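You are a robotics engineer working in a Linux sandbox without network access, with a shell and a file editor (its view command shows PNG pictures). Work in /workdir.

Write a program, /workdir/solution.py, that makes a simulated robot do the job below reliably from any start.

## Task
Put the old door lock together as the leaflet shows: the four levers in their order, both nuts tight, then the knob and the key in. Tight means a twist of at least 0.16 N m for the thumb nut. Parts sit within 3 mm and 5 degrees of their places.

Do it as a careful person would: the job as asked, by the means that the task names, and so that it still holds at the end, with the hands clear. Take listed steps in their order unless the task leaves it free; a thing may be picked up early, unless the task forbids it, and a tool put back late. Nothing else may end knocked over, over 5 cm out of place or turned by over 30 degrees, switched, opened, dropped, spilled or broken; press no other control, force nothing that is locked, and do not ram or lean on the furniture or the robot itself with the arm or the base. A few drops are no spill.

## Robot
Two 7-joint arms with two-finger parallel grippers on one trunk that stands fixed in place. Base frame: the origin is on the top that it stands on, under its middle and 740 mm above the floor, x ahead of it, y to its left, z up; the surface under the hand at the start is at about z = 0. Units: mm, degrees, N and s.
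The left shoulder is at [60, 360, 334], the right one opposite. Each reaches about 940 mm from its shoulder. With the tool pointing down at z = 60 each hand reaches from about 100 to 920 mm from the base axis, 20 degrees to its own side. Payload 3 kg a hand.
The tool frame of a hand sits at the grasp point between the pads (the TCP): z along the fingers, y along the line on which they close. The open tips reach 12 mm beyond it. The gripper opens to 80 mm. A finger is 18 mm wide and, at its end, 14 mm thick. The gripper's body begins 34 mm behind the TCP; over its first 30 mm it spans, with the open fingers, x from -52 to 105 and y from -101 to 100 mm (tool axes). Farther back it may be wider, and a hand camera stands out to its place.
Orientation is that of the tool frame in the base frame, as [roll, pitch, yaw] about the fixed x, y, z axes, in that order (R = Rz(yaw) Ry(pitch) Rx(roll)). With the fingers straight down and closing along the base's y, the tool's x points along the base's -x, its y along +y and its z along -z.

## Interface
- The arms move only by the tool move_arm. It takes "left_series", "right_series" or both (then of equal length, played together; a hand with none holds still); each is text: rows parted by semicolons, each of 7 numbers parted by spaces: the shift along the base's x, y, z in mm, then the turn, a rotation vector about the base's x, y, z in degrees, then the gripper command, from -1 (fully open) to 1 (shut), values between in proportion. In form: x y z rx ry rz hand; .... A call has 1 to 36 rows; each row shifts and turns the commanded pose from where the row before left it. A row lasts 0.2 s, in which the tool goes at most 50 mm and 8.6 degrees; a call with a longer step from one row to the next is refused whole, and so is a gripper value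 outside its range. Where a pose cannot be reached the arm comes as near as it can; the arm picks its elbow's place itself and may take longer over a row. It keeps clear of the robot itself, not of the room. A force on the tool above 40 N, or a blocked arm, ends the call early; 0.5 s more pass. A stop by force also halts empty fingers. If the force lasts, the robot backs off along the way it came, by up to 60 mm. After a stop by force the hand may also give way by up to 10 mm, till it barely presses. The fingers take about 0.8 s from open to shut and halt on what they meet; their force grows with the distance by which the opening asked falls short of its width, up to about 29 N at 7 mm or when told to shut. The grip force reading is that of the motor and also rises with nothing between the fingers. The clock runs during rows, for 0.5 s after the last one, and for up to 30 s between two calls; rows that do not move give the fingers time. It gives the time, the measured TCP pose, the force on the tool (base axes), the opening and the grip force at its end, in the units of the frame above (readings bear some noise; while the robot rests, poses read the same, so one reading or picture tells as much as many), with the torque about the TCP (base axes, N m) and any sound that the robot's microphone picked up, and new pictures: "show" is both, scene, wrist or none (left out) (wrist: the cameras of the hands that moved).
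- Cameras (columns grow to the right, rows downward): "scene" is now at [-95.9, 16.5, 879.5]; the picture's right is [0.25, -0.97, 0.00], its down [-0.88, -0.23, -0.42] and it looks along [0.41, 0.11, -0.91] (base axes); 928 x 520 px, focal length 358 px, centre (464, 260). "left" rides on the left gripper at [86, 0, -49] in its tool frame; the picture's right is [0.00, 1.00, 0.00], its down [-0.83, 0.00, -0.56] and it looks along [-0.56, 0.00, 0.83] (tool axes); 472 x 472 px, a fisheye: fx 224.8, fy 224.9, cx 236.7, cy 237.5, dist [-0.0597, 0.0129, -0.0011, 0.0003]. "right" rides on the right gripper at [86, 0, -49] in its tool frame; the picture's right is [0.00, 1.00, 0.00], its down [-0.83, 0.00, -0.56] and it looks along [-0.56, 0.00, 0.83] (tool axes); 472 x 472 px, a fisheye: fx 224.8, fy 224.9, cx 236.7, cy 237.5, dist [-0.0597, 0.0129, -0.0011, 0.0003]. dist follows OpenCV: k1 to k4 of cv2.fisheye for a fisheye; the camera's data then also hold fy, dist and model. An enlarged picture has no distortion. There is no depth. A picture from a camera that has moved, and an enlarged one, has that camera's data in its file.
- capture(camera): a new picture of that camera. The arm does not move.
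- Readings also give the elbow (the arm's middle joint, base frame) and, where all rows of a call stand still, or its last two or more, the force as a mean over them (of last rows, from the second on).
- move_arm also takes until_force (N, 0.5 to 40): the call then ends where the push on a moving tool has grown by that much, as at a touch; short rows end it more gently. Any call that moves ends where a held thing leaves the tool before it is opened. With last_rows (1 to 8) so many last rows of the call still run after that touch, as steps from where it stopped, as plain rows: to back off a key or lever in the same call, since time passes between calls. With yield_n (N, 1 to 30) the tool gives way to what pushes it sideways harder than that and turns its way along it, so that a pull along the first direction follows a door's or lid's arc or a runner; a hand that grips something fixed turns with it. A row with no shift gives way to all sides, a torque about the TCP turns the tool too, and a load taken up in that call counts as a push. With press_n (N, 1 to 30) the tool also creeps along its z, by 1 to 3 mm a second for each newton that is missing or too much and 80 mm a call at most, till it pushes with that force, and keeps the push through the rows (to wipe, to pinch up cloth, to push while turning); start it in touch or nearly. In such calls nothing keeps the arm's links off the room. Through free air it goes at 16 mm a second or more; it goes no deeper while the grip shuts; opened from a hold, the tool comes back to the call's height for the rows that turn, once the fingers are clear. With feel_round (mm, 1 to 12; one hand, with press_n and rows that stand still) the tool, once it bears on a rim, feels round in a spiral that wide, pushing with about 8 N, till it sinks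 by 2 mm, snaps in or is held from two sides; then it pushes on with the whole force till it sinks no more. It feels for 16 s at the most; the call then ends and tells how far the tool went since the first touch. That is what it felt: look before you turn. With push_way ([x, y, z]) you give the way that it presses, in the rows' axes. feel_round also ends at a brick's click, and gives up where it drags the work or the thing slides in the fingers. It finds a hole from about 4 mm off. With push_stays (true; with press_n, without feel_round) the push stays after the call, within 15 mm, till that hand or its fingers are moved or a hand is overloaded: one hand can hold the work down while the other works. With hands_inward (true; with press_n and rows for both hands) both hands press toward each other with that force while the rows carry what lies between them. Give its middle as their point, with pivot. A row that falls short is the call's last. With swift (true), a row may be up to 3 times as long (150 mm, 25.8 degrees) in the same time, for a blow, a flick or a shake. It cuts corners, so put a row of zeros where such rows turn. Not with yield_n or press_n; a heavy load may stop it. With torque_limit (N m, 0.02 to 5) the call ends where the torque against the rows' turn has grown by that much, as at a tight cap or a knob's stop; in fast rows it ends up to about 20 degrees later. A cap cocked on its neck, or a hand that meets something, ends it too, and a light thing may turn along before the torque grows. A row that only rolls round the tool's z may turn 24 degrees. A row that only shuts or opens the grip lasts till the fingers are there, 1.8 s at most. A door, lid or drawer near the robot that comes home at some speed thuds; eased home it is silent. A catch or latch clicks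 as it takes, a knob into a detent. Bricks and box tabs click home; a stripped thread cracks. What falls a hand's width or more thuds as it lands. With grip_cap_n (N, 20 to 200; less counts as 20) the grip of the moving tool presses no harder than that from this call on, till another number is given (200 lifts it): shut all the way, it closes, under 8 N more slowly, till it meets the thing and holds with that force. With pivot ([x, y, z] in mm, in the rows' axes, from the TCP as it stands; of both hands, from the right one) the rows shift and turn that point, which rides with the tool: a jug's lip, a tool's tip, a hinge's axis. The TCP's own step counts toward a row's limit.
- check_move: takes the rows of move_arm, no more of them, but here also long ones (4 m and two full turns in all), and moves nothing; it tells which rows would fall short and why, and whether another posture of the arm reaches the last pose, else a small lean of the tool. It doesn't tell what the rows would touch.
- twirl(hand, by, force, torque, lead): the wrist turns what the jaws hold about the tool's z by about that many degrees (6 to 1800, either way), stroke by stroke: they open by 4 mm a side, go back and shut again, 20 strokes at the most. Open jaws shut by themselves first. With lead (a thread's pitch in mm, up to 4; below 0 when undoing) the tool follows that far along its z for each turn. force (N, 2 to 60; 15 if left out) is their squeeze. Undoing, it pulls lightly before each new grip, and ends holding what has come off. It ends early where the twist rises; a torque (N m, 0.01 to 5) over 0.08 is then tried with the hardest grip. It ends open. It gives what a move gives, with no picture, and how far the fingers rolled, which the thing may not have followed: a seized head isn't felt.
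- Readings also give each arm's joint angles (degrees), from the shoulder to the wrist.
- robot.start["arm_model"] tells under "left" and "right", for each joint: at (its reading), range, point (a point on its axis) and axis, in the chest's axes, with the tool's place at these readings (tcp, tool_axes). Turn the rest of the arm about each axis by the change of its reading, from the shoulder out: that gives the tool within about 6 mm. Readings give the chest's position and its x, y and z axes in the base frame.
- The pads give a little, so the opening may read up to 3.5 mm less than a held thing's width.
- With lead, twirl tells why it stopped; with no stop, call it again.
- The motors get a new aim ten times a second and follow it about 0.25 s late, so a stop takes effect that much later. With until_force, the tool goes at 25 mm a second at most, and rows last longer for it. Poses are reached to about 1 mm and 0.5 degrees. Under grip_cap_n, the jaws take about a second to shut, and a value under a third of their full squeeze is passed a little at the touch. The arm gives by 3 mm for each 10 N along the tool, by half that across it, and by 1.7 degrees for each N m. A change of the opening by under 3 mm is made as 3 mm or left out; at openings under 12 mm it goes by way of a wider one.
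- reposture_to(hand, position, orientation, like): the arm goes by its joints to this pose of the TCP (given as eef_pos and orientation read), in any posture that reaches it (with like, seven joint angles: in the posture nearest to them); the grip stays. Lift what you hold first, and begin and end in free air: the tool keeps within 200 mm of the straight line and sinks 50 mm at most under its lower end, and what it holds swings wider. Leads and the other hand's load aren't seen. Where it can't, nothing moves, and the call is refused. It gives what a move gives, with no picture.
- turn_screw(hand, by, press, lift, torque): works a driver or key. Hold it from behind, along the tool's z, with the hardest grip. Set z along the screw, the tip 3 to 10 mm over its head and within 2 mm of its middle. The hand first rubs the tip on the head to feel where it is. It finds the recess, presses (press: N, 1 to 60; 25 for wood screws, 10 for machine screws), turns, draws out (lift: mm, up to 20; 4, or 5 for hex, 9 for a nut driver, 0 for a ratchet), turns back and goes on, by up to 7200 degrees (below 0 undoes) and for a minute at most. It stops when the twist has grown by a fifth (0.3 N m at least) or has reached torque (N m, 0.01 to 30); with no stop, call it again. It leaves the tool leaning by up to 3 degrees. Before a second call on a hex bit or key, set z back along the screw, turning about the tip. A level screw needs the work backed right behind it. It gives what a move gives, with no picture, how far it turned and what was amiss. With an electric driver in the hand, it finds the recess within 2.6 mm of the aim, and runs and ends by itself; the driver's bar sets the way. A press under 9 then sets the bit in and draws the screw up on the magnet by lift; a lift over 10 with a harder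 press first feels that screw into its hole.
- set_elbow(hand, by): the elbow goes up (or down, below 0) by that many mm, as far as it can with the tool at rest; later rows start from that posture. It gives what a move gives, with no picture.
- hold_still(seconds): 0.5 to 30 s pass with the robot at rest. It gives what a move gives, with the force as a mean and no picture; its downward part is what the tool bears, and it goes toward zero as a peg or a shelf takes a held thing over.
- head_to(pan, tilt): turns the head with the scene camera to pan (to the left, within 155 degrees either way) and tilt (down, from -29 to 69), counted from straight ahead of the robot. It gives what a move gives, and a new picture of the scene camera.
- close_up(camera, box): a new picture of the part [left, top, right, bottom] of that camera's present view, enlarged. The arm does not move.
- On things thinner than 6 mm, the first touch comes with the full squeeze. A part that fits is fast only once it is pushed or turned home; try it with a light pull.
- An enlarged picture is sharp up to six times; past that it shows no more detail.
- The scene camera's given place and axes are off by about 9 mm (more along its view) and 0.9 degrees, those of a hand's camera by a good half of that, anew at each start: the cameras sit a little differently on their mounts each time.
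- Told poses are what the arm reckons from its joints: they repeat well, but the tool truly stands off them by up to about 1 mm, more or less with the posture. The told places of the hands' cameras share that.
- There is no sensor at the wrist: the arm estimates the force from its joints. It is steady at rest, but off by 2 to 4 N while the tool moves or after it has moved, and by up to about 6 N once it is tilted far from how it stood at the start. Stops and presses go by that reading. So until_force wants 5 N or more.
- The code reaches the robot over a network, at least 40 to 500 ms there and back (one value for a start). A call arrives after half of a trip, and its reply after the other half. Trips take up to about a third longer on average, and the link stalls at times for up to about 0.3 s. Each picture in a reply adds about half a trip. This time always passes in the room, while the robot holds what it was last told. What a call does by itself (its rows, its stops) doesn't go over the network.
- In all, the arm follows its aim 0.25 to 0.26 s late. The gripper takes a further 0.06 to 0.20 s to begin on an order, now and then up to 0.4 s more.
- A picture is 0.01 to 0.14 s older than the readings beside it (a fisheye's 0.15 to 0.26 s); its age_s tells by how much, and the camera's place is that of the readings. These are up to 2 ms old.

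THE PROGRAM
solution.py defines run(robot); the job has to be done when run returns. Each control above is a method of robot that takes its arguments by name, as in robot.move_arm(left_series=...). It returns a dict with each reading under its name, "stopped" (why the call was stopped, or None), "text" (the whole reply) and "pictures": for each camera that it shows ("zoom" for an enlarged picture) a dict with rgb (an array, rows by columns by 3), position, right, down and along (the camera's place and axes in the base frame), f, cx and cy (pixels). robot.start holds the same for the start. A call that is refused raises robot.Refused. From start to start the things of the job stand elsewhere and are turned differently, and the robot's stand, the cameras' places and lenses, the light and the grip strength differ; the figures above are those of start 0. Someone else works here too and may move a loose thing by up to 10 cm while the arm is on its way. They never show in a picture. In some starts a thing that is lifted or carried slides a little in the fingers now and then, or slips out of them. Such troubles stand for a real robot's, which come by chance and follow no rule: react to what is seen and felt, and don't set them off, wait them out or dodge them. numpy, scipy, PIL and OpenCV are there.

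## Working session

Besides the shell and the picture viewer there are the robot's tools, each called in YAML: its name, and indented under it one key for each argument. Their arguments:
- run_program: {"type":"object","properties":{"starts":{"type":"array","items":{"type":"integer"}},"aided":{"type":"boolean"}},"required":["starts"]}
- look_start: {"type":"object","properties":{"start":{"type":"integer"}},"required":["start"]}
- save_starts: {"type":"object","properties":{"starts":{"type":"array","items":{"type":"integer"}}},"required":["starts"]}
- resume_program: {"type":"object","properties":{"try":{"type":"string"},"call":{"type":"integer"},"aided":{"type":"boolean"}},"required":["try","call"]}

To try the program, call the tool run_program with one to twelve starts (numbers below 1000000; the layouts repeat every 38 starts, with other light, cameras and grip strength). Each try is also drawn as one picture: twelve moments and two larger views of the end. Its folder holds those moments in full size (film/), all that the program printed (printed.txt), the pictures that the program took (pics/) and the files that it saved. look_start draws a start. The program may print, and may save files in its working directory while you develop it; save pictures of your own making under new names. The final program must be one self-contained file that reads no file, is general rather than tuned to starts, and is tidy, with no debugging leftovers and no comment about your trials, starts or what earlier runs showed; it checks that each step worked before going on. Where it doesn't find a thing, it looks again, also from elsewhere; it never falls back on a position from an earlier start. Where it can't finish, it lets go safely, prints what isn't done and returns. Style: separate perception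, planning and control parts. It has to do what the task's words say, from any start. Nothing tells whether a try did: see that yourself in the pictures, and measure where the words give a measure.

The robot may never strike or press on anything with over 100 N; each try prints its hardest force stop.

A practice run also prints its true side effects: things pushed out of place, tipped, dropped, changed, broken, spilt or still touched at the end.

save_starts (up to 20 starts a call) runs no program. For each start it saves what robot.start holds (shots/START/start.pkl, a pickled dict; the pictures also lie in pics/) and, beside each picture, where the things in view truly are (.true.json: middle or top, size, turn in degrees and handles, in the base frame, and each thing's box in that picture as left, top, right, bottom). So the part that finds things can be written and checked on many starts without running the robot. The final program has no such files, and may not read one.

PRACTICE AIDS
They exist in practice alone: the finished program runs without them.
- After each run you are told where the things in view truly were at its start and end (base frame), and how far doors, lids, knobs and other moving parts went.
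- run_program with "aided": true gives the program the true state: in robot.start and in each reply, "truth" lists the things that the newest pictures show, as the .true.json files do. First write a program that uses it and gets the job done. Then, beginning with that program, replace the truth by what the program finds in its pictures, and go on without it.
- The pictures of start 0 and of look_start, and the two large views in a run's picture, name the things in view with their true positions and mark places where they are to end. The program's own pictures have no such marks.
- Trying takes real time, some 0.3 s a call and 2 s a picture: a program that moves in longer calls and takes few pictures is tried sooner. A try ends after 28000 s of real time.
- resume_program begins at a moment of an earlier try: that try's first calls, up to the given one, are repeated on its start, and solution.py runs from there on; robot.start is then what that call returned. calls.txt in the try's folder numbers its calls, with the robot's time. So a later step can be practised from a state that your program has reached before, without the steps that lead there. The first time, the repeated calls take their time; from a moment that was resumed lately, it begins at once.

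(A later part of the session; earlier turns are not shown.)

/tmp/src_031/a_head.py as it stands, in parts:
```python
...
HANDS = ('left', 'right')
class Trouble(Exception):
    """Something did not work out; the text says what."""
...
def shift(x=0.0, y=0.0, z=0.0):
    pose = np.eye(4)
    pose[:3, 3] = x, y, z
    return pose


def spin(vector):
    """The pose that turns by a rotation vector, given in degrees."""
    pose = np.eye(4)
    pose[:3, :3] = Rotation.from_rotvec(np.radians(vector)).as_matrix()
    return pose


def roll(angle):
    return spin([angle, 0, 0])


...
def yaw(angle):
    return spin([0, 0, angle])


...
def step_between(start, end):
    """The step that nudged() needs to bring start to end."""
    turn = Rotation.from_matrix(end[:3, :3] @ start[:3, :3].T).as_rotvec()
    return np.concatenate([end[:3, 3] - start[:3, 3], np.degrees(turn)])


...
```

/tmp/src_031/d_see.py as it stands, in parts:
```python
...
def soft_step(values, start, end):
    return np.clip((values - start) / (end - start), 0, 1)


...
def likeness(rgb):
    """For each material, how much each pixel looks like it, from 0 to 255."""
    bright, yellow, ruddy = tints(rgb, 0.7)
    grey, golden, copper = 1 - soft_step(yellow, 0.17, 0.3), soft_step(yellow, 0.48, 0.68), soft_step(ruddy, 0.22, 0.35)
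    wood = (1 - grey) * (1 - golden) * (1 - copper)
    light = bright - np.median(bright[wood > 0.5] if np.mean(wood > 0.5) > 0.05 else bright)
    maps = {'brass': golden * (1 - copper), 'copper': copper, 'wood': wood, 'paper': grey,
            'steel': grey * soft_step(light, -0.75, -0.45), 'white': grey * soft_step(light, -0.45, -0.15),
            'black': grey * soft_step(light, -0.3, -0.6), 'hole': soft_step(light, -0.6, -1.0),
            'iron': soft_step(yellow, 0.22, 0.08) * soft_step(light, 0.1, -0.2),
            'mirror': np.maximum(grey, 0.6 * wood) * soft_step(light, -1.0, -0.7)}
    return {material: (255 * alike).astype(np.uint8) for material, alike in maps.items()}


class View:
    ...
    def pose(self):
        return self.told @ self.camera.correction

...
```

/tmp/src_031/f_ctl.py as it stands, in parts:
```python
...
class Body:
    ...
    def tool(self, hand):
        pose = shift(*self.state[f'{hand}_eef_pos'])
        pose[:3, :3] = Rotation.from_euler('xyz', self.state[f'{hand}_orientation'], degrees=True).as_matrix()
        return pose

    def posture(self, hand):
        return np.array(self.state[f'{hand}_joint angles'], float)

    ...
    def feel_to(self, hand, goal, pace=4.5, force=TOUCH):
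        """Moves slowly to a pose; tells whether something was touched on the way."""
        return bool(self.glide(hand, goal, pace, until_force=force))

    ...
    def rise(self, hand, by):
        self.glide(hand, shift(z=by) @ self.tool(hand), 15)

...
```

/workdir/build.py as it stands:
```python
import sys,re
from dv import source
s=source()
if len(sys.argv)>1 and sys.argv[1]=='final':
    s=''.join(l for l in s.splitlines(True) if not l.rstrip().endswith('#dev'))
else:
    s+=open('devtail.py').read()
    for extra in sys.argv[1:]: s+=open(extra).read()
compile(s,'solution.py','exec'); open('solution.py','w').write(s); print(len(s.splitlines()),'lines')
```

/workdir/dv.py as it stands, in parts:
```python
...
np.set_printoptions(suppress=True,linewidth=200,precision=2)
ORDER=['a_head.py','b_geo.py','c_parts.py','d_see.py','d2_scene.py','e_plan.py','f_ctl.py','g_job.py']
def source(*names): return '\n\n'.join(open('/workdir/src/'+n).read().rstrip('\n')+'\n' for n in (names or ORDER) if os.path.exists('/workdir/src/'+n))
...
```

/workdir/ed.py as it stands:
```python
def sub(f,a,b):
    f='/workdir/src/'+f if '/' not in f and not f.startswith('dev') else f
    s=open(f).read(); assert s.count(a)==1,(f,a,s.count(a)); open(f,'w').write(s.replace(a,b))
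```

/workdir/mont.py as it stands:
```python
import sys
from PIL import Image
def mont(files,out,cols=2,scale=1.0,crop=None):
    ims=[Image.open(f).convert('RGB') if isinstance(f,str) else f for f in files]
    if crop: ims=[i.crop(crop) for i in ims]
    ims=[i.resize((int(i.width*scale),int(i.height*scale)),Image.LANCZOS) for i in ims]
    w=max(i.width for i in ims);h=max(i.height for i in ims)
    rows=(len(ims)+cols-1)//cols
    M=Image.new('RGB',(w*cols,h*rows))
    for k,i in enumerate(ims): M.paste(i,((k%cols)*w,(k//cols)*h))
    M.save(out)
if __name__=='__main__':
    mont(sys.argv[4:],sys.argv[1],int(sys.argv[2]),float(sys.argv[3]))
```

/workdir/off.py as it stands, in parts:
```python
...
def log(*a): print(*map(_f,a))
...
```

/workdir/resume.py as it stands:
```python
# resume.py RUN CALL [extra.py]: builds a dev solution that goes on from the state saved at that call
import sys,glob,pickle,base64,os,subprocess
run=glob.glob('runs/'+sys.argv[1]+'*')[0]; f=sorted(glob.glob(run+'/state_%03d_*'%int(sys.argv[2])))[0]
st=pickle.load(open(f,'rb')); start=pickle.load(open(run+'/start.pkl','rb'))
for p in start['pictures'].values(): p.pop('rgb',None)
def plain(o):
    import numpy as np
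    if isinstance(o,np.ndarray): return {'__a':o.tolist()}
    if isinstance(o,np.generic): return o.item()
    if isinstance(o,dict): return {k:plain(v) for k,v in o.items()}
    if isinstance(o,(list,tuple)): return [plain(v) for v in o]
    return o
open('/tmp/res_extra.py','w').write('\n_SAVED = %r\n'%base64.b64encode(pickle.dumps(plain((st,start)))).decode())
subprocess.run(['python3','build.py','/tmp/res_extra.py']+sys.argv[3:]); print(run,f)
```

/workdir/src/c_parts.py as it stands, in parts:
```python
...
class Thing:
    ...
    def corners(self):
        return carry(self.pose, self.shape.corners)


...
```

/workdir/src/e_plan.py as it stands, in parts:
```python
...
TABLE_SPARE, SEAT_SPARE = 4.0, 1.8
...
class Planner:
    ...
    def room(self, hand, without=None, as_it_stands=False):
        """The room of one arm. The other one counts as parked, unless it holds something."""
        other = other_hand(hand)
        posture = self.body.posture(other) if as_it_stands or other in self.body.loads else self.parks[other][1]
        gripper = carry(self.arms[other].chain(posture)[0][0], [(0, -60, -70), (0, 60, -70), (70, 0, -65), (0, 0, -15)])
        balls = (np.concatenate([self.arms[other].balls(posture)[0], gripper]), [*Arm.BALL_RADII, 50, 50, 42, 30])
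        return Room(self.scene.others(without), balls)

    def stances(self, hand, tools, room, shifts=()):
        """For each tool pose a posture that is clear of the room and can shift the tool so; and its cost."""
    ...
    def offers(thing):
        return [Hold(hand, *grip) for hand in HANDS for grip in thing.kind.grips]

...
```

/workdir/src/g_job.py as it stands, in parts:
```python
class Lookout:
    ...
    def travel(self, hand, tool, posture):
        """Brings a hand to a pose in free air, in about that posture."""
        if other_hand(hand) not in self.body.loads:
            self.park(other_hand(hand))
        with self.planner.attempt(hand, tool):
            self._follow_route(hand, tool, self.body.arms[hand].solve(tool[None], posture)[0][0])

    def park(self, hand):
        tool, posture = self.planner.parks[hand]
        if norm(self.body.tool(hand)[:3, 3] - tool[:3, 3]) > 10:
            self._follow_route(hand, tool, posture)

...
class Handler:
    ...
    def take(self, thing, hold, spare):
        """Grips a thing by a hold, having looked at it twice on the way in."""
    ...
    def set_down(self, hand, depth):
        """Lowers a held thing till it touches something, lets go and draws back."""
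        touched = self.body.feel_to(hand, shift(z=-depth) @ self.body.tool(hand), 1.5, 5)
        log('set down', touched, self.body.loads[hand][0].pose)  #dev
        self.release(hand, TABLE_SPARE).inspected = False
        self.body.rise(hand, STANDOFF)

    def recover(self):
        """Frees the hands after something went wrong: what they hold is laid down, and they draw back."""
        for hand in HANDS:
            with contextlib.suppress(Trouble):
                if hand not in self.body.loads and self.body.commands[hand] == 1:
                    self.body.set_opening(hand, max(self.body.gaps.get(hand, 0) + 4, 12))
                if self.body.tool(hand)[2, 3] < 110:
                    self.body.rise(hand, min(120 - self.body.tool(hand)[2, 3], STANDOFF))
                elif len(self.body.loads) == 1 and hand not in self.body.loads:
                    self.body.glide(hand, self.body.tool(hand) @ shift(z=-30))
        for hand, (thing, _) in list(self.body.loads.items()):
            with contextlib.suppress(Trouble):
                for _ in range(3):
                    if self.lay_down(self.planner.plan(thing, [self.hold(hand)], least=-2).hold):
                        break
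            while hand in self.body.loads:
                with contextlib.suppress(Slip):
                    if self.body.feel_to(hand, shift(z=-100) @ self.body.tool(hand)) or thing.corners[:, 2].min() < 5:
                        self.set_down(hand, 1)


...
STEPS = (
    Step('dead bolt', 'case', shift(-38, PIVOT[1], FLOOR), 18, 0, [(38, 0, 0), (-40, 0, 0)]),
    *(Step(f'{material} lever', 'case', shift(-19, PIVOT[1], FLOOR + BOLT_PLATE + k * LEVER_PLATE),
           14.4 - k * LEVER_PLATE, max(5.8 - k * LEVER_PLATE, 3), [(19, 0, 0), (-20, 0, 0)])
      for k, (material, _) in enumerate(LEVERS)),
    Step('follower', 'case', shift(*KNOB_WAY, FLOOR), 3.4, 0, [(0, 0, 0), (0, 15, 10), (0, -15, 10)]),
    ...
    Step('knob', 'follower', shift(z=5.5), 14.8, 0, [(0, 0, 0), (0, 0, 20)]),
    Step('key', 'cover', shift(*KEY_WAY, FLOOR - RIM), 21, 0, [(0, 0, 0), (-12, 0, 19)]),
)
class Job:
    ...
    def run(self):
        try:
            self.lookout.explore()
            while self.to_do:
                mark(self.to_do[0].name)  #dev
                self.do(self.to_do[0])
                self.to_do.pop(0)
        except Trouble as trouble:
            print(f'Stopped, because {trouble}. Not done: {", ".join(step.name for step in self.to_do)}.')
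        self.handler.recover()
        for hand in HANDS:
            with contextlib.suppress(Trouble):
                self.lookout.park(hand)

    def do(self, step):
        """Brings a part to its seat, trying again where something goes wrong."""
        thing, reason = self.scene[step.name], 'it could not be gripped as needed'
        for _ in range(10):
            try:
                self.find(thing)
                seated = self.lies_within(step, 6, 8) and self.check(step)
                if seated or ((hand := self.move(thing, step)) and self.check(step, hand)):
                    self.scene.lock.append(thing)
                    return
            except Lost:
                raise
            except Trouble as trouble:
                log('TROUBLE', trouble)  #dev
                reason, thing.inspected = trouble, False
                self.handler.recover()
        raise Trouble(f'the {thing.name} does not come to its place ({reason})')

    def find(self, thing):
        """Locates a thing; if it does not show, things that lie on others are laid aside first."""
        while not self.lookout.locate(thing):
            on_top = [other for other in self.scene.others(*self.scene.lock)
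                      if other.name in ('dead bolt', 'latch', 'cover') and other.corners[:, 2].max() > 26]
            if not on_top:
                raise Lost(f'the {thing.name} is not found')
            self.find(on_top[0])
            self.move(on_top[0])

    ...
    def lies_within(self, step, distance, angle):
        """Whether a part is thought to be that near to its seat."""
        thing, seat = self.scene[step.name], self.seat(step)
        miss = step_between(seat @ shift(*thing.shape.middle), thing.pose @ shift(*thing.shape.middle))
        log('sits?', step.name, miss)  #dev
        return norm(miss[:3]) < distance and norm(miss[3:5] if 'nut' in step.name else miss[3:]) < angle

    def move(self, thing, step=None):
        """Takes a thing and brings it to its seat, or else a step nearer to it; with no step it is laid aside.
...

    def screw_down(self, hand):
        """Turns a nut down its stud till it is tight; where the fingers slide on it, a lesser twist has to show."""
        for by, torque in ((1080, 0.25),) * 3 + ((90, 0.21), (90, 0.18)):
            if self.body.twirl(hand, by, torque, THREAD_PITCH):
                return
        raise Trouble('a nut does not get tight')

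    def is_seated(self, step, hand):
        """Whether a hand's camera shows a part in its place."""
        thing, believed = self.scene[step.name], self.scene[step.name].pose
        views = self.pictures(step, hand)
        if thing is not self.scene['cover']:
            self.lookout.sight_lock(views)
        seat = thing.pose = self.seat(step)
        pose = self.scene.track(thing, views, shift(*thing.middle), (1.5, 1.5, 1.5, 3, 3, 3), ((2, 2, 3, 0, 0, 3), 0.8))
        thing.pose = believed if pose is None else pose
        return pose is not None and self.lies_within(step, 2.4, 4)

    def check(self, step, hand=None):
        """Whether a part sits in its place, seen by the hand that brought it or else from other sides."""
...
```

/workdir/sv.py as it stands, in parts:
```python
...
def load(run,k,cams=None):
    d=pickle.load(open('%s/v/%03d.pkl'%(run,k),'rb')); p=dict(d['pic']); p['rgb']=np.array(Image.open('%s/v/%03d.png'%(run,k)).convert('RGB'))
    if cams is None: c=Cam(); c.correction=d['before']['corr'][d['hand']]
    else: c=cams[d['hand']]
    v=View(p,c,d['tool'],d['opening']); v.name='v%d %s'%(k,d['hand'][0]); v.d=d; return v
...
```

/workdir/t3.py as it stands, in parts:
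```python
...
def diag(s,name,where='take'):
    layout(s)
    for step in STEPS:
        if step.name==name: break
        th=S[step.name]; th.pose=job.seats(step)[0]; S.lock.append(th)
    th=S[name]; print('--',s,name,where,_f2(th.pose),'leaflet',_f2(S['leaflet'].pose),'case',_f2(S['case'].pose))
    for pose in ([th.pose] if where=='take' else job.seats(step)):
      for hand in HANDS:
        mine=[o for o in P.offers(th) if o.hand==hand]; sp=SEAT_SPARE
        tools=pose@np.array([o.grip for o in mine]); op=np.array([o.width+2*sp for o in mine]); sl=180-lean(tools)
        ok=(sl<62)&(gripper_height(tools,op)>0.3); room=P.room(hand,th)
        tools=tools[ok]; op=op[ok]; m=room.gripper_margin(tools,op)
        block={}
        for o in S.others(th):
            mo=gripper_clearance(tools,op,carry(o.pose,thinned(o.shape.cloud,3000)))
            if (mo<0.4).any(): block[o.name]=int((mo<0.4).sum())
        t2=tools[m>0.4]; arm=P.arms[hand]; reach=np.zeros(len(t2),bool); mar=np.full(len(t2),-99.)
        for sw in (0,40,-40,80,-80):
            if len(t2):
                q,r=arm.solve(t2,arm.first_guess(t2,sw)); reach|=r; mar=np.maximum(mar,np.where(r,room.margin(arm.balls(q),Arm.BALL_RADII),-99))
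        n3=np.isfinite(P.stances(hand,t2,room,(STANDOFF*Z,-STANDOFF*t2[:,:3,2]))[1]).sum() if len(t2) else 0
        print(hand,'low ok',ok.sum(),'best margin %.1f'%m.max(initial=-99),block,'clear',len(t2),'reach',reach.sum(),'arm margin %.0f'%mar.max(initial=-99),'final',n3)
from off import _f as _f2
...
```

View /tmp/a.png

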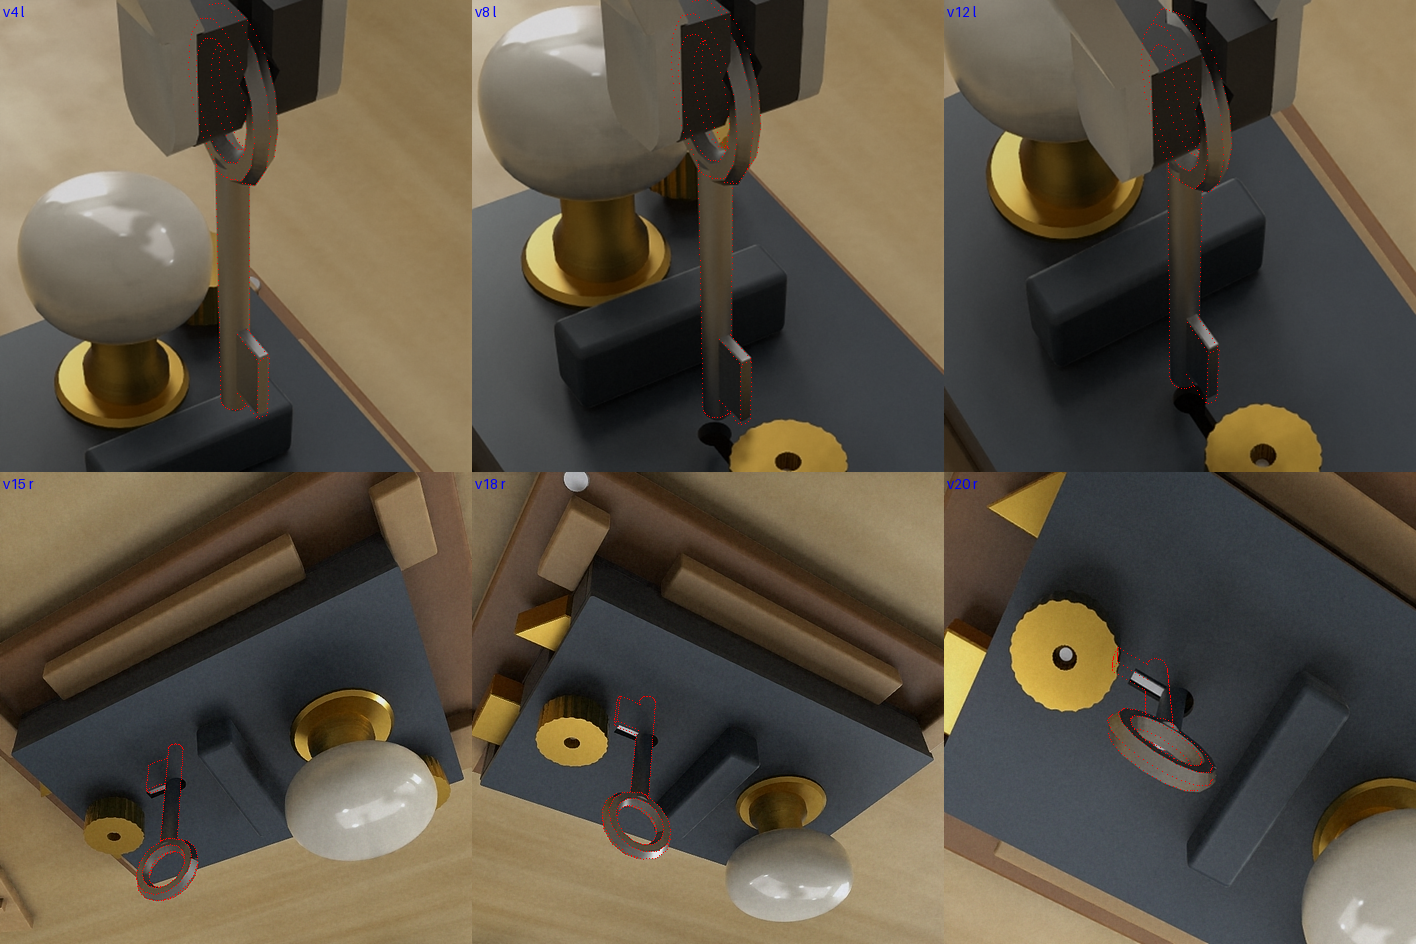

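```bash
cd /workdir; python3 - <<'EOF'
import pickle,glob
for r,k in (('033',8),('034',16),('034',19)):
    d=pickle.load(open(glob.glob('runs/%s*/v/%03d.pkl'%(r,k))[0],'rb'))
    T=d['truth']; T=T['things'] if isinstance(T,dict) and 'things' in T else T
    for t in (T if isinstance(T,list) else sum([x if isinstance(x,list) else x.get('things',[]) for x in T.values()],[])):
        if any(w in t['name'] for w in('key','knob','nut','cover')): print(r,k,{a:t[a] for a in t if a not in('box','handles')})
EOF
```

```text
033 8 {'name': 'lock cover', 'centre': [350.0, -1.0, 43.0], 'size': [150.0, 105.0, 18.0], 'yaw': -90.0, 'tilt': 0, 'foot_top_z': [34.0, 52.0]}
033 8 {'name': 'white door knob', 'centre': [349.0, -40.0, 53.0], 'size': [49.0, 49.0, 65.0], 'yaw': -179.0, 'tilt': 0, 'foot_top_z': [21.0, 86.0]}
033 8 {'name': 'iron door key', 'centre': [355.0, 28.0, 54.0], 'size': [29.0, 8.0, 77.0], 'yaw': -91.0, 'tilt': 0, 'foot_top_z': [16.0, 93.0]}
033 8 {'name': 'thumb nut', 'centre': [316.0, -57.0, 45.0], 'size': [25.0, 25.0, 15.0], 'yaw': -80.0, 'tilt': 0, 'foot_top_z': [37.0, 52.0]}
033 8 {'name': 'thumb nut', 'centre': [355.0, 57.0, 45.0], 'size': [25.0, 25.0, 15.0], 'yaw': 121.0, 'tilt': 0, 'foot_top_z': [37.0, 52.0]}
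033 8 {'name': 'knob block', 'centre': [491.0, -270.0, 13.0], 'size': [160.0, 60.0, 25.0], 'yaw': -101.0, 'tilt': 0, 'foot_top_z': [0.0, 25.0]}
034 16 {'name': 'lock cover', 'centre': [350.0, -1.0, 43.0], 'size': [150.0, 105.0, 18.0], 'yaw': -90.0, 'tilt': 0, 'foot_top_z': [34.0, 52.0]}
034 16 {'name': 'white door knob', 'centre': [349.0, -40.0, 53.0], 'size': [49.0, 49.0, 65.0], 'yaw': -179.0, 'tilt': 0, 'foot_top_z': [21.0, 86.0]}
034 16 {'name': 'iron door key', 'centre': [355.0, 29.0, 55.0], 'size': [29.0, 8.0, 77.0], 'yaw': -89.0, 'tilt': 4, 'foot_top_z': [15.0, 94.0]}
034 16 {'name': 'thumb nut', 'centre': [315.0, -57.0, 45.0], 'size': [25.0, 25.0, 15.0], 'yaw': -80.0, 'tilt': 0, 'foot_top_z': [37.0, 52.0]}
034 16 {'name': 'thumb nut', 'centre': [355.0, 57.0, 45.0], 'size': [25.0, 25.0, 15.0], 'yaw': 121.0, 'tilt': 0, 'foot_top_z': [37.0, 52.0]}
034 16 {'name': 'knob block', 'centre': [491.0, -270.0, 13.0], 'size': [160.0, 60.0, 25.0], 'yaw': -101.0, 'tilt': 0, 'foot_top_z': [0.0, 25.0]}
034 19 {'name': 'lock cover', 'centre': [350.0, -1.0, 43.0], 'size': [150.0, 105.0, 18.0], 'yaw': -90.0, 'tilt': 0, 'foot_top_z': [34.0, 52.0]}
034 19 {'name': 'white door knob', 'centre': [349.0, -40.0, 53.0], 'size': [49.0, 49.0, 65.0], 'yaw': -179.0, 'tilt': 0, 'foot_top_z': [21.0, 86.0]}
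034 19 {'name': 'iron door key', 'centre': [355.0, 29.0, 55.0], 'size': [29.0, 8.0, 77.0], 'yaw': -89.0, 'tilt': 4, 'foot_top_z': [15.0, 94.0]}
034 19 {'name': 'thumb nut', 'centre': [315.0, -57.0, 45.0], 'size': [25.0, 25.0, 15.0], 'yaw': -80.0, 'tilt': 0, 'foot_top_z': [37.0, 52.0]}
034 19 {'name': 'thumb nut', 'centre': [355.0, 57.0, 45.0], 'size': [25.0, 25.0, 15.0], 'yaw': 121.0, 'tilt': 0, 'foot_top_z': [37.0, 52.0]}
034 19 {'name': 'knob block', 'centre': [491.0, -270.0, 13.0], 'size': [160.0, 60.0, 25.0], 'yaw': -101.0, 'tilt': 0, 'foot_top_z': [0.0, 25.0]}
```

```bash
cd /workdir; cat > /tmp/e4.py <<'EOF'
from ed import sub
sub('d_see.py',"'mirror': np.maximum(grey, 0.6 * wood) * soft_step(light, -1.0, -0.7)}","'mirror': np.maximum(grey, 0.6 * (1 - copper))}")
sub('g_job.py',"21, 0, [(0, 0, 0), (-12, 0, 19)]),","21, 0, [(0, 0, 0), (-12, 0, 19), (0, 0, 66)]),")
sub('g_job.py',"""(1.5, 1.5, 1.5, 3, 3, 3), ((2, 2, 3, 0, 0, 3), 0.8))""","""(1.5, 1.5, 1.5, 3, 3, 3),
                                ((2, 2, 3, 0, 0, 3), 0.8), ((2, 2, 0, 6, 6, 0), 0.8))""")
sub('g_job.py',"""            while hand in self.body.loads:
                with contextlib.suppress(Slip):
                    if self.body.feel_to(hand, shift(z=-100) @ self.body.tool(hand)) or thing.corners[:, 2].min() < 5:
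                        self.set_down(hand, 1)
""","""            with contextlib.suppress(Trouble):
                while hand in self.body.loads:
                    height = thing.corners[:, 2].min()
                    touched = self.body.feel_to(hand, shift(z=-np.clip(height + 3, 3, 150)) @ self.body.tool(hand))
                    if touched or not 0 < thing.corners[:, 2].min() < height - 20:
                        self.set_down(hand, 1)
""")
sub('g_job.py',"""                self.find(thing)
                seated = self.lies_within(step, 6, 8) and self.check(step)
                if seated or ((hand := self.move(thing, step)) and self.check(step, hand)):
                    self.scene.lock.append(thing)
""","""                if self.advance(step):
                    self.scene.lock.append(thing)
""")
sub('g_job.py','''    def find(self, thing):''','''    def advance(self, step):
        """Does the next thing that a step needs; tells whether its part then sits in its place."""
        thing = self.scene[step.name]
        self.find(thing)
        if 'nut' in step.name and self.lies_within(step, 7, 8):
            hand = self.tighten(step)
        elif self.lies_within(step, 6, 8) and self.check(step):
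            return True
        else:
            hand = self.move(thing, step)
        return hand is not None and self.check(step, hand)

    def review(self, names):
        """Looks again at parts that later ones may have nudged, and puts them right if need be."""
        for step in STEPS:
            if step.name in names and not self.check(step):
                self.scene.lock.remove(self.scene[step.name])
                self.do(step)

    def find(self, thing):''')
sub('g_job.py','''                self.do(self.to_do[0])
''','''                if self.to_do[0].name == 'cover':
                    self.review(('black lever', 'follower'))
                self.do(self.to_do[0])
''')
sub('g_job.py','''    def screw_down(self, hand):''','''    def tighten(self, step):
        """Grips a nut that is on its stud already and screws it down; gives the hand."""
        nut = self.scene[step.name]
        holds = self.planner.holds(nut, nut.pose[None], self.planner.offers(nut), TABLE_SPARE, slant=10)[0]
        if not holds:
            raise Trouble(f'there is no way to grip the {nut.name}')
        self.handler.take(nut, holds[0], TABLE_SPARE)
        self.screw_down(holds[0].hand)
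        self.body.rise(holds[0].hand, 45)
        return holds[0].hand

    def screw_down(self, hand):''')
EOF
python3 /tmp/e4.py; python3 build.py; export OPENBLAS_NUM_THREADS=1; (python3 t2.py $(seq 0 2 37) > /tmp/t2a.txt 2>&1 &); (python3 t2.py $(seq 1 2 37) > /tmp/t2b.txt 2>&1 &) ; sleep 420; sort -n /tmp/t2a.txt /tmp/t2b.txt | cut -c1-330
```

```text
2296 lines
0 {} dead bolt:NOGRIP[518. 392.] | follower:seat12 | latch:table4 | knob:seat8 9s
1 {'dead bolt': (5, 5)} dead bolt:seat14 | steel lever:seat8 10s
2 {'latch': (11, 10)} brass lever:seat8 | latch:NOPLAN | cover:NOGRIP[  78. -182.] 10s
3 {'dead bolt': (17, 8), 'latch': (8, 90)} cover:NOGRIP[ 127. -533.] | second nut:table2 10s
4 {'dead bolt': (12, 12), 'latch': (5, 4)} cover:seat11 | second nut:NOGRIP[ 116. -257.] 7s
5 {'latch': (18, 0), 'knob': (-16, 70)} brass lever:NOGRIP[268. 452.] | steel lever:seat18 | copper lever:seat14 | black lever:NOGRIP[253. 404.] | latch:table8 | first nut:NOGRIP[  37. -224.] 8s
6 {'dead bolt': (14, 15), 'latch': (6, 5)} brass lever:table10 | copper lever:seat10 | black lever:seat14 | latch:NOGRIP[161. 518.] | first nut:table5 11s
7 {'latch': (15, 0)} copper lever:seat12 | second nut:missing 7s
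8 {'dead bolt': (8, 0)} copper lever:seat8 | latch:seat14 | cover:missing 6s
9 {'dead bolt': (13, 15), 'latch': (8, 0)} second nut:NOGRIP[  41. -477.] | knob:seat9 | key:seat10 6s
10 {} latch:table10 | second nut:table4 9s
11 {'dead bolt': (15, 16)} cover:NOGRIP[ 168. -526.] | second nut:seat9 | knob:seat9 7s
12 {'dead bolt': (12, 10)}  9s
13 {'dead bolt': (6, 7), 'latch': (18, 0)} brass lever:seat12 | black lever:seat11 | cover:seat9 | second nut:missing 6s
14 {'dead bolt': (8, 0), 'latch': (5, 6)} dead bolt:seat10 | second nut:table7 | knob:seat10 10s
15 {'dead bolt': (15, 0), 'latch': (8, 8)} brass lever:seat17 | copper lever:seat16 | latch:seat9 | second nut:table4 9s
16 {'latch': (5, 5)} second nut:missing 7s
17 {'dead bolt': (18, 0), 'latch': (8, 90)} dead bolt:seat9 | copper lever:missing | latch:table9 9s
18 {'dead bolt': (18, 0), 'latch': (3, 29)} copper lever:seat11 | latch:table2 | second nut:NOGRIP[ 197. -386.] 9s
19 {}  8s
20 {'latch': (9, 9)} latch:table7 9s
21 {'latch': (18, 0)} brass lever:NOGRIP[386. 260.] | black lever:seat10 9s
22 {'latch': (11, 11)} cover:seat12 9s
23 {'dead bolt': (5, 5)}  8s
24 {'dead bolt': (18, 0)} dead bolt:seat11 | brass lever:seat11 | copper lever:seat9 | first nut:NOGRIP[ 146. -223.] 7s
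25 {'dead bolt': (16, 16), 'latch': (12, 11)} cover:missing | first nut:table7 10s
26 {'dead bolt': (3, 4)} cover:seat8 | first nut:NOGRIP[ 462. -380.] 8s
27 {'dead bolt': (18, 21), 'latch': (5, 4)} latch:seat11 | knob:seat10 8s
28 {} copper lever:seat14 | latch:NOGRIP[429. -36.] | cover:NOGRIP[ 209. -364.] | second nut:table2 10s
29 {'latch': (16, 6)}  8s
30 {'latch': (13, 24)} dead bolt:NOGRIP[254. 458.] 8s
31 {'dead bolt': (15, 10), 'latch': (11, 9)} dead bolt:seat12 | cover:seat8 | first nut:table2 | second nut:table2 13s
32 {} follower:NOGRIP[542. 207.] | latch:table1 | cover:seat10 | second nut:table3 12s
33 {'latch': (8, 93)} black lever:NOGRIP[335. 233.] | latch:table3 | cover:NOGRIP[ 151. -497.] 7s
34 {'dead bolt': (7, 8)} copper lever:seat12 | latch:table0 | cover:seat10 10s
35 {'latch': (9, 165)} dead bolt:seat10 | steel lever:seat13 | black lever:NOGRIP[339. 310.] | second nut:NOGRIP[ 232. -453.] 8s
36 {'dead bolt': (8, 10), 'latch': (11, 11)} brass lever:seat14 | black lever:seat13 9s
37 {'latch': (9, 9)} cover:seat9 8s
```

```bash
cd /workdir; export OPENBLAS_NUM_THREADS=1; python3 t3.py "0:dead bolt" 2:cover 3:cover 11:cover 28:cover 33:cover "4:second nut" "5:first nut" "9:second nut" "18:second nut" "24:first nut" "26:first nut" "35:second nut" 6:latch 28:latch "30:dead bolt" 32:follower 2>&1 | cut -c1-200 | sed 's/ leaflet.*//; s/low ok/ok/; s/best margin/bm/; s/arm margin/am/'; grep -l check_move /tmp/*.py *.py; grep -h -A3 "check_move" runs/02[5-6]*/log.txt | head -8 | cut -c1-400
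```

```text
-- 0 dead bolt take <518.0 392.0 0.0 | 0.0 0.0 159.0>
Traceback (most recent call last):
  File "/workdir/t3.py", line 27, in <module>
    a=a.split(':'); diag(int(a[0]),*a[1:])
                    ~~~~^^^^^^^^^^^^^^^^^^
  File "/workdir/t3.py", line 13, in diag
    tools=tools[ok]; op=op[ok]; m=room.gripper_margin(tools,op)
                                  ~~~~~~~~~~~~~~~~~~~^^^^^^^^^^
TypeError: Room.gripper_margin() missing 1 required positional argument: 'stroke'
exp_measure.py
```

```bash
cd /workdir; export OPENBLAS_NUM_THREADS=1; sed -i 's/room.gripper_margin(tools,op)/room.gripper_margin(tools,op,sp+1.5)/; s/thinned(o.shape.cloud,3000)))/thinned(o.shape.cloud,3000)),sp+1.5)/' t3.py; python3 t3.py "0:dead bolt" 2:cover 3:cover 11:cover 28:cover 33:cover "4:second nut" "5:first nut" "9:second nut" "18:second nut" "24:first nut" "26:first nut" "35:second nut" 6:latch 28:latch "30:dead bolt" 32:follower 2>&1 | cut -c1-200 | sed 's/ leaflet.*//; s/low ok/ok/; s/best margin/bm/; s/arm margin/am/'; ls -t /tmp/*.py | head -30; grep -n -B3 -A12 check_move exp_measure.py | head -40; head -c 1500 runs/025_start19/log.txt
```

```text
-- 0 dead bolt take <518.0 392.0 0.0 | 0.0 0.0 159.0>
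left ok 30 bm -5.0 {'leaflet': 30} clear 0 reach 0 am -99 final 0
right ok 30 bm -5.0 {'leaflet': 30} clear 0 reach 0 am -99 final 0
-- 2 cover take <78.0 -182.0 0.0 | 0.0 0.0 -172.0>
left ok 30 bm 28.5 {'robot': 26} clear 10 reach 10 am 52 final 0
right ok 30 bm 28.5 {'robot': 26} clear 10 reach 2 am 2 final 0
-- 3 cover take <127.0 -533.0 0.0 | 0.0 0.0 79.0>
left ok 30 bm 38.9 {'robot': 17} clear 21 reach 0 am -99 final 0
right ok 30 bm 38.9 {'robot': 17} clear 21 reach 11 am 10 final 0
-- 11 cover take <168.0 -526.0 0.0 | 0.0 0.0 -174.0>
left ok 30 bm 50.0 {'robot': 17} clear 21 reach 0 am -99 final 0
right ok 30 bm 50.0 {'robot': 17} clear 21 reach 14 am 21 final 0
-- 28 cover take <209.0 -364.0 0.0 | 0.0 0.0 -173.0>
left ok 30 bm 15.1 {'robot': 28, 'key block': 1} clear 3 reach 3 am 3 final 0
right ok 30 bm 15.1 {'robot': 28, 'key block': 1} clear 3 reach 0 am -99 final 0
-- 33 cover take <151.0 -497.0 0.0 | 0.0 0.0 11.0>
left ok 30 bm 27.4 {'robot': 27} clear 5 reach 0 am -99 final 0
right ok 30 bm 27.4 {'robot': 27} clear 5 reach 3 am -1 final 0
-- 4 second nut take <116.0 -257.0 0.0 | 0.0 0.0 -90.0>
left ok 48 bm -2.8 {'robot': 48} clear 0 reach 0 am -99 final 0
right ok 48 bm -2.8 {'robot': 48} clear 0 reach 0 am -99 final 0
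-- 5 first nut take <37.0 -224.0 0.0 | 0.0 0.0 3.0>
left ok 48 bm 10.1 {'robot': 47} clear 2 reach 2 am -8 final 0
right ok 48 bm 10.1 {'robot': 47} clear 2 reach 0 am -99 final 0
-- 9 second nut take <41.0 -477.0 0.0 | 0.0 0.0 -109.0>
left ok 48 bm -5.8 {'robot': 48} clear 0 reach 0 am -99 final 0
right ok 48 bm -5.8 {'robot': 48} clear 0 reach 0 am -99 final 0
-- 18 second nut take <197.0 -386.0 0.0 | 0.0 0.0 131.0>
left ok 48 bm 9.4 {'robot': 43, 'knob': 2} clear 4 reach 4 am 39 final 0
right ok 48 bm 9.4 {'robot': 43, 'knob': 2} clear 4 reach 2 am -30 final 0
-- 24 first nut take <146.0 -223.0 0.0 | 0.0 0.0 83.0>
left ok 48 bm 8.4 {'robot': 41, 'knob': 29} clear 1 reach 1 am -12 final 0
right ok 48 bm 8.4 {'robot': 41, 'knob': 29} clear 1 reach 0 am -99 final 0
-- 26 first nut take <462.0 -380.0 0.0 | 0.0 0.0 155.0>
left ok 48 bm -0.6 {'knob': 38, 'key block': 6, 'key': 29} clear 0 reach 0 am -99 final 0
right ok 48 bm -0.6 {'knob': 38, 'key block': 6, 'key': 29} clear 0 reach 0 am -99 final 0
-- 35 second nut take <232.0 -453.0 0.0 | 0.0 0.0 -24.0>
left ok 48 bm 50.0 {'robot': 28} clear 37 reach 4 am 38 final 0
right ok 48 bm 50.0 {'robot': 28} clear 37 reach 29 am 19 final 0
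-- 6 latch take <161.3 518.4 6.1 | 0.0 0.0 113.0>
left ok 90 bm 45.6 {'robot': 61, 'board': 12} clear 46 reach 26 am 29 final 0
right ok 90 bm 45.6 {'robot': 61, 'board': 12} clear 46 reach 0 am -99 final 0
-- 28 latch take <429.0 -35.9 0.0 | 0.0 0.0 -88.0>
left ok 84 bm -6.2 {'leaflet': 84, 'case': 13} clear 0 reach 0 am -99 final 0
right ok 84 bm -6.2 {'leaflet': 84, 'case': 13} clear 0 reach 0 am -99 final 0
-- 30 dead bolt take <254.0 458.0 0.0 | 0.0 0.0 93.0>
left ok 30 bm -1.6 {'robot': 19, 'board': 30} clear 0 reach 0 am -99 final 0
right ok 30 bm -1.6 {'robot': 19, 'board': 30} clear 0 reach 0 am -99 final 0
-- 32 follower take <542.0 207.0 0.0 | 0.0 0.0 -47.0>
left ok 48 bm -2.7 {'robot': 1, 'leaflet': 48} clear 0 reach 0 am -99 final 0
right ok 48 bm -2.7 {'robot': 1, 'leaflet': 48} clear 0 reach 0 am -99 final 0
/tmp/e4.py
/tmp/d2.py
/tmp/res_extra.py
/tmp/e3.py
/tmp/d1.py
/tmp/e2.py
/tmp/e1.py
/tmp/d.py
/tmp/e.py
/tmp/x.py
/tmp/n.py
/tmp/b2.py
/tmp/b1.py
/tmp/f2.py
/tmp/f1.py
/tmp/x1.py
33-        for t in ['0 0 0 0 0 0 -1']*2+['.3 0 0 0 0 0 -1']*4+['0 0 0 0 0 0 -1']+['-.3 0 0 0 0 0 -1']*3+['0 .3 0 0 0 0 -1']*3+['0 0 0 0 0 .3 -1']*2+['0 0 0 0 .3 0 -1']*2+['0 0 -30 0 0 0 -1','0 0 0 0 0 0 -1','0 0 30 0 0 0 -1;0 0 0 0 0 0 -1','0 0 0 0 0 0 -1']: mv(t)
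34-        mv(';'.join(['0 0 -3 0 0 0 -1']*10),until_force=5); mv('0 0 0 0 0 0 -1'); mv(';'.join(['0 0 3 0 0 0 -1']*10)); mv(';'.join(['0 0 -1.5 0 0 0 -1']*20),until_force=5)
35-        print(x.r['text'])
36:        print(robot.check_move(right_series='0 0 -30 0 0 0 -1;-300 -260 0 0 0 0 -1'))
37-    finally: x.save()
[132 v0 55s] ===== end
```

```bash
cd /workdir; python3 - <<'EOF'
from PIL import Image,ImageDraw
from mont import mont
ims=[]
for s in (0,4,9,28,32,26):
    im=Image.open(f'shots/{s}/pics/000_scene.png').convert('RGB').crop((200,60,800,460)).resize((750,500),Image.BICUBIC); ImageDraw.Draw(im).text((5,5),str(s),fill=(255,0,0),font_size=24); ims.append(im)
mont(ims,'/tmp/a.png',2,1)
EOF
grep -l check_move runs/*/calls.txt; ls runs/025_start19 runs/026_start27 | head -30; grep -h -i "check_move" runs/025_start19/calls.txt | head -3 | cut -c1-300; head -c 900 runs/025_start19/printed.txt
```

```text
runs/010_start19/calls.txt
runs/019_start19/calls.txt
runs/025_start19/calls.txt
runs/025_start19:
calls.txt
film
film.png
log.txt
pics
printed.txt
probe.txt
replies.txt
solution.py
start.pkl
state_132_end.pkl
v

runs/026_start27:
calls.txt
film
film.png
log.txt
pics
printed.txt
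replies.txt
solution.py
start.pkl
state_344_cover.pkl
state_627_end.pkl
v
133 367.4 s check_move
134 367.5 s check_move
135 367.6 s check_move
```

View /tmp/a.png

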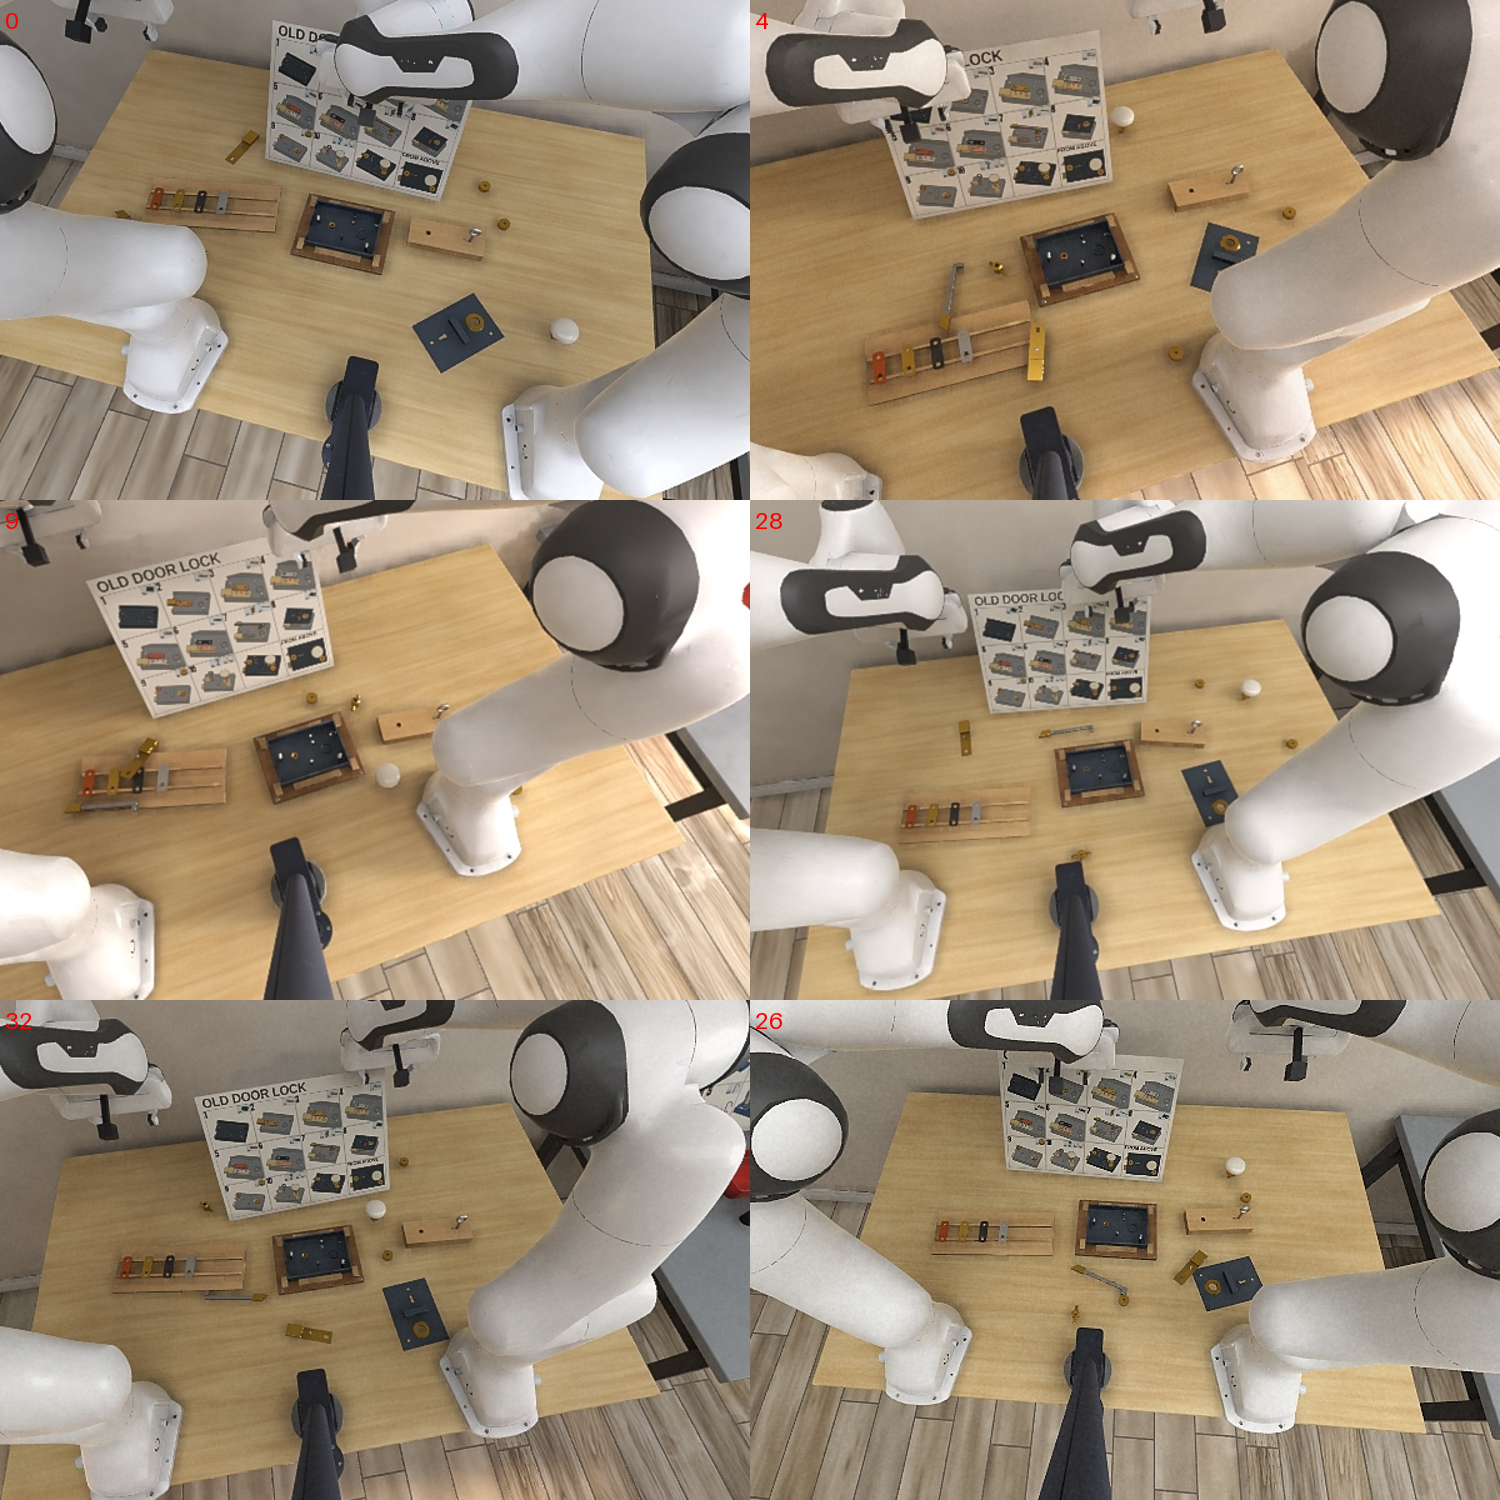

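```bash
cd /workdir; sed -n '/^def experiment/,$p' runs/025_start19/solution.py | cut -c1-220; head -c 1200 runs/025_start19/probe.txt; ls runs/025_start19/state* runs/017_start19/state*
```

```text
def experiment(job):
    import re
    b, L, P = job.body, job.lookout, job.planner
    for h in HANDS: L.park(h)
    hand = 'right'
    for base, bearings in ((np.array([60, 360, 0.]), (-120, -90, -60, -30, 0)), (np.array([60, -360, 0.]), (-90, -45, 0, 45, 90, 120)), (np.array([0, 0, 0.]), (-45, 0, 45))):
        for bearing in bearings:
            out = []
            for name, turn, tilt in (('cam out', 0, 0), ('radial', 90, 0), ('radial-', -90, 0), ('out lean25', 0, 25), ('cam in', 180, 0), ('in lean25', 180, -25)):
                r = yaw(bearing)[:3, 0]
                R = yaw(bearing + turn) @ roll(180) @ pitch(-tilt)
                start = shift(*(base + 260 * r + 20 * Z)) @ R
                way = [b.tool(hand), shift(400, start[1, 3] * 0.8, 300) @ b.tool(hand) @ shift(*-inverse(b.tool(hand))[:3, :3] @ b.tool(hand)[:3, 3])]
                steps = [step_between(*way)]
                mid = shift(400, start[1, 3] * 0.8, 300) @ R
                s = step_between(way[1], mid)
                # turn the way that keeps joint 7 in range
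                q, c = P.arms[hand].solve(start[None], P.arms[hand].first_guess(start[None], 0))
                steps += [s, step_between(mid, shift(z=200) @ start), np.r_[0, 0, -200, 0, 0, 0], np.r_[-200 * r, 0, 0, 0]]
                text = ';'.join(' '.join('%.2f' % v for v in (*st, 0.3)) for st in steps)
                rep = b.robot.check_move(right_series=text)['text']
                open('probe.txt', 'a').write('%s %s %s: %s\n' % (base[:2], bearing, name, rep[:600].replace('\n', ' ')))
[ 60. 360.] -120 cam out: right hand would fall short: row 3, 4, 5 (row 3: the arm would meet the robot's body; short by 128.0 mm and 0.0 degrees; no clear posture reaches the last pose from here)
[ 60. 360.] -120 radial: right hand would fall short: row 3, 4, 5 (row 3: the arm would meet the other arm; short by 158.0 mm and 0.0 degrees; no clear posture reaches the last pose from here)
[ 60. 360.] -120 radial-: right hand would fall short: row 3, 4, 5 (row 3: the arm would meet the robot's body; short by 149.0 mm and 0.0 degrees; no clear posture reaches the last pose from here)
[ 60. 360.] -120 out lean25: right hand would fall short: row 3, 4, 5 (row 3: the arm would meet the robot's body; short by 113.0 mm and 0.0 degrees; no clear posture reaches the last pose from here)
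[ 60. 360.] -120 cam in: right hand would fall short: row 2, 3, 4, 5 (row 2: the arm would meet the robot's body; short by 0.0 mm and 16.0 degrees; no clear posture reaches the last pose from here)
[ 60. 360.] -120 in lean25: right hand would fall short: row 2, 3, 4, 5 (row 2: the arm would meet the robot's body; short by 0.0 mm and 6.0 degrees; no clear posture reaches the last pose from here)
[ 60. 360.] -90runs/017_start19/state_054_calibrated.pkl
runs/017_start19/state_130_dead_bolt.pkl
runs/017_start19/state_130_explored.pkl
runs/017_start19/state_151_hover_dead_bolt.pkl
runs/017_start19/state_156_brass_lever.pkl
runs/017_start19/state_180_hover_brass_lever.pkl
runs/017_start19/state_185_steel_lever.pkl
runs/017_start19/state_273_end.pkl
runs/025_start19/state_132_end.pkl
```

```bash
cd /workdir; cat > /tmp/x.py <<'EOF'
def experiment(job):
    import re, json
    b, L, P = job.body, job.lookout, job.planner
    for h in HANDS: L.park(h)
    hand = 'right'; out = []
    for base, bearing, turns in ((np.array([60, 360, 0.]), -50, (0, 180)), (np.array([60, -360, 0.]), -40, (0, 180))):
        r = yaw(bearing)[:3, 0]; side = yaw(bearing)[:3, 1]
        for t0 in turns:
            home = shift(*(base + 360 * r + 250 * Z)) @ yaw(bearing + t0) @ roll(180)
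            q, c = P.stances(hand, home[None], P.room(hand))
            try: L.travel(hand, home, q[0])
            except Trouble as e: log('no', e); continue
            cases = [(t, le, 20, 1) for t in range(-90, 91, 15) for le in (0, 20, 40, 60)] + [(t, le, z, g) for t, le in ((0, 0), (90, 0), (0, 40), (0, 75), (45, 20)) for z, g in ((20, -1), (50, 1), (90, 1), (140, 1))]
            for turn, le, z, g in cases:
                R = spin(le * side) @ yaw(bearing + t0 + turn) @ roll(180)
                start = shift(*(base + 300 * r + z * Z)) @ R
                steps = [step_between(b.tool(hand), start), np.r_[-260 * r, 0, 0, 0]]
                text = ';'.join(' '.join('%.2f' % v for v in (*st, g)) for st in steps)
                rep = b.robot.check_move(right_series=text)['text']
                out.append(dict(base=base.tolist(), bearing=bearing, turn=t0 + turn, lean=le, z=z, g=g, R=R.tolist(), rep=rep[:500], q=b.posture(hand).tolist()))
    json.dump(out, open('probe.json', 'w'))
EOF
python3 resume.py 017 130 /tmp/x.py
```

```text
2319 lines
runs/017_start19 runs/017_start19/state_130_dead_bolt.pkl
```

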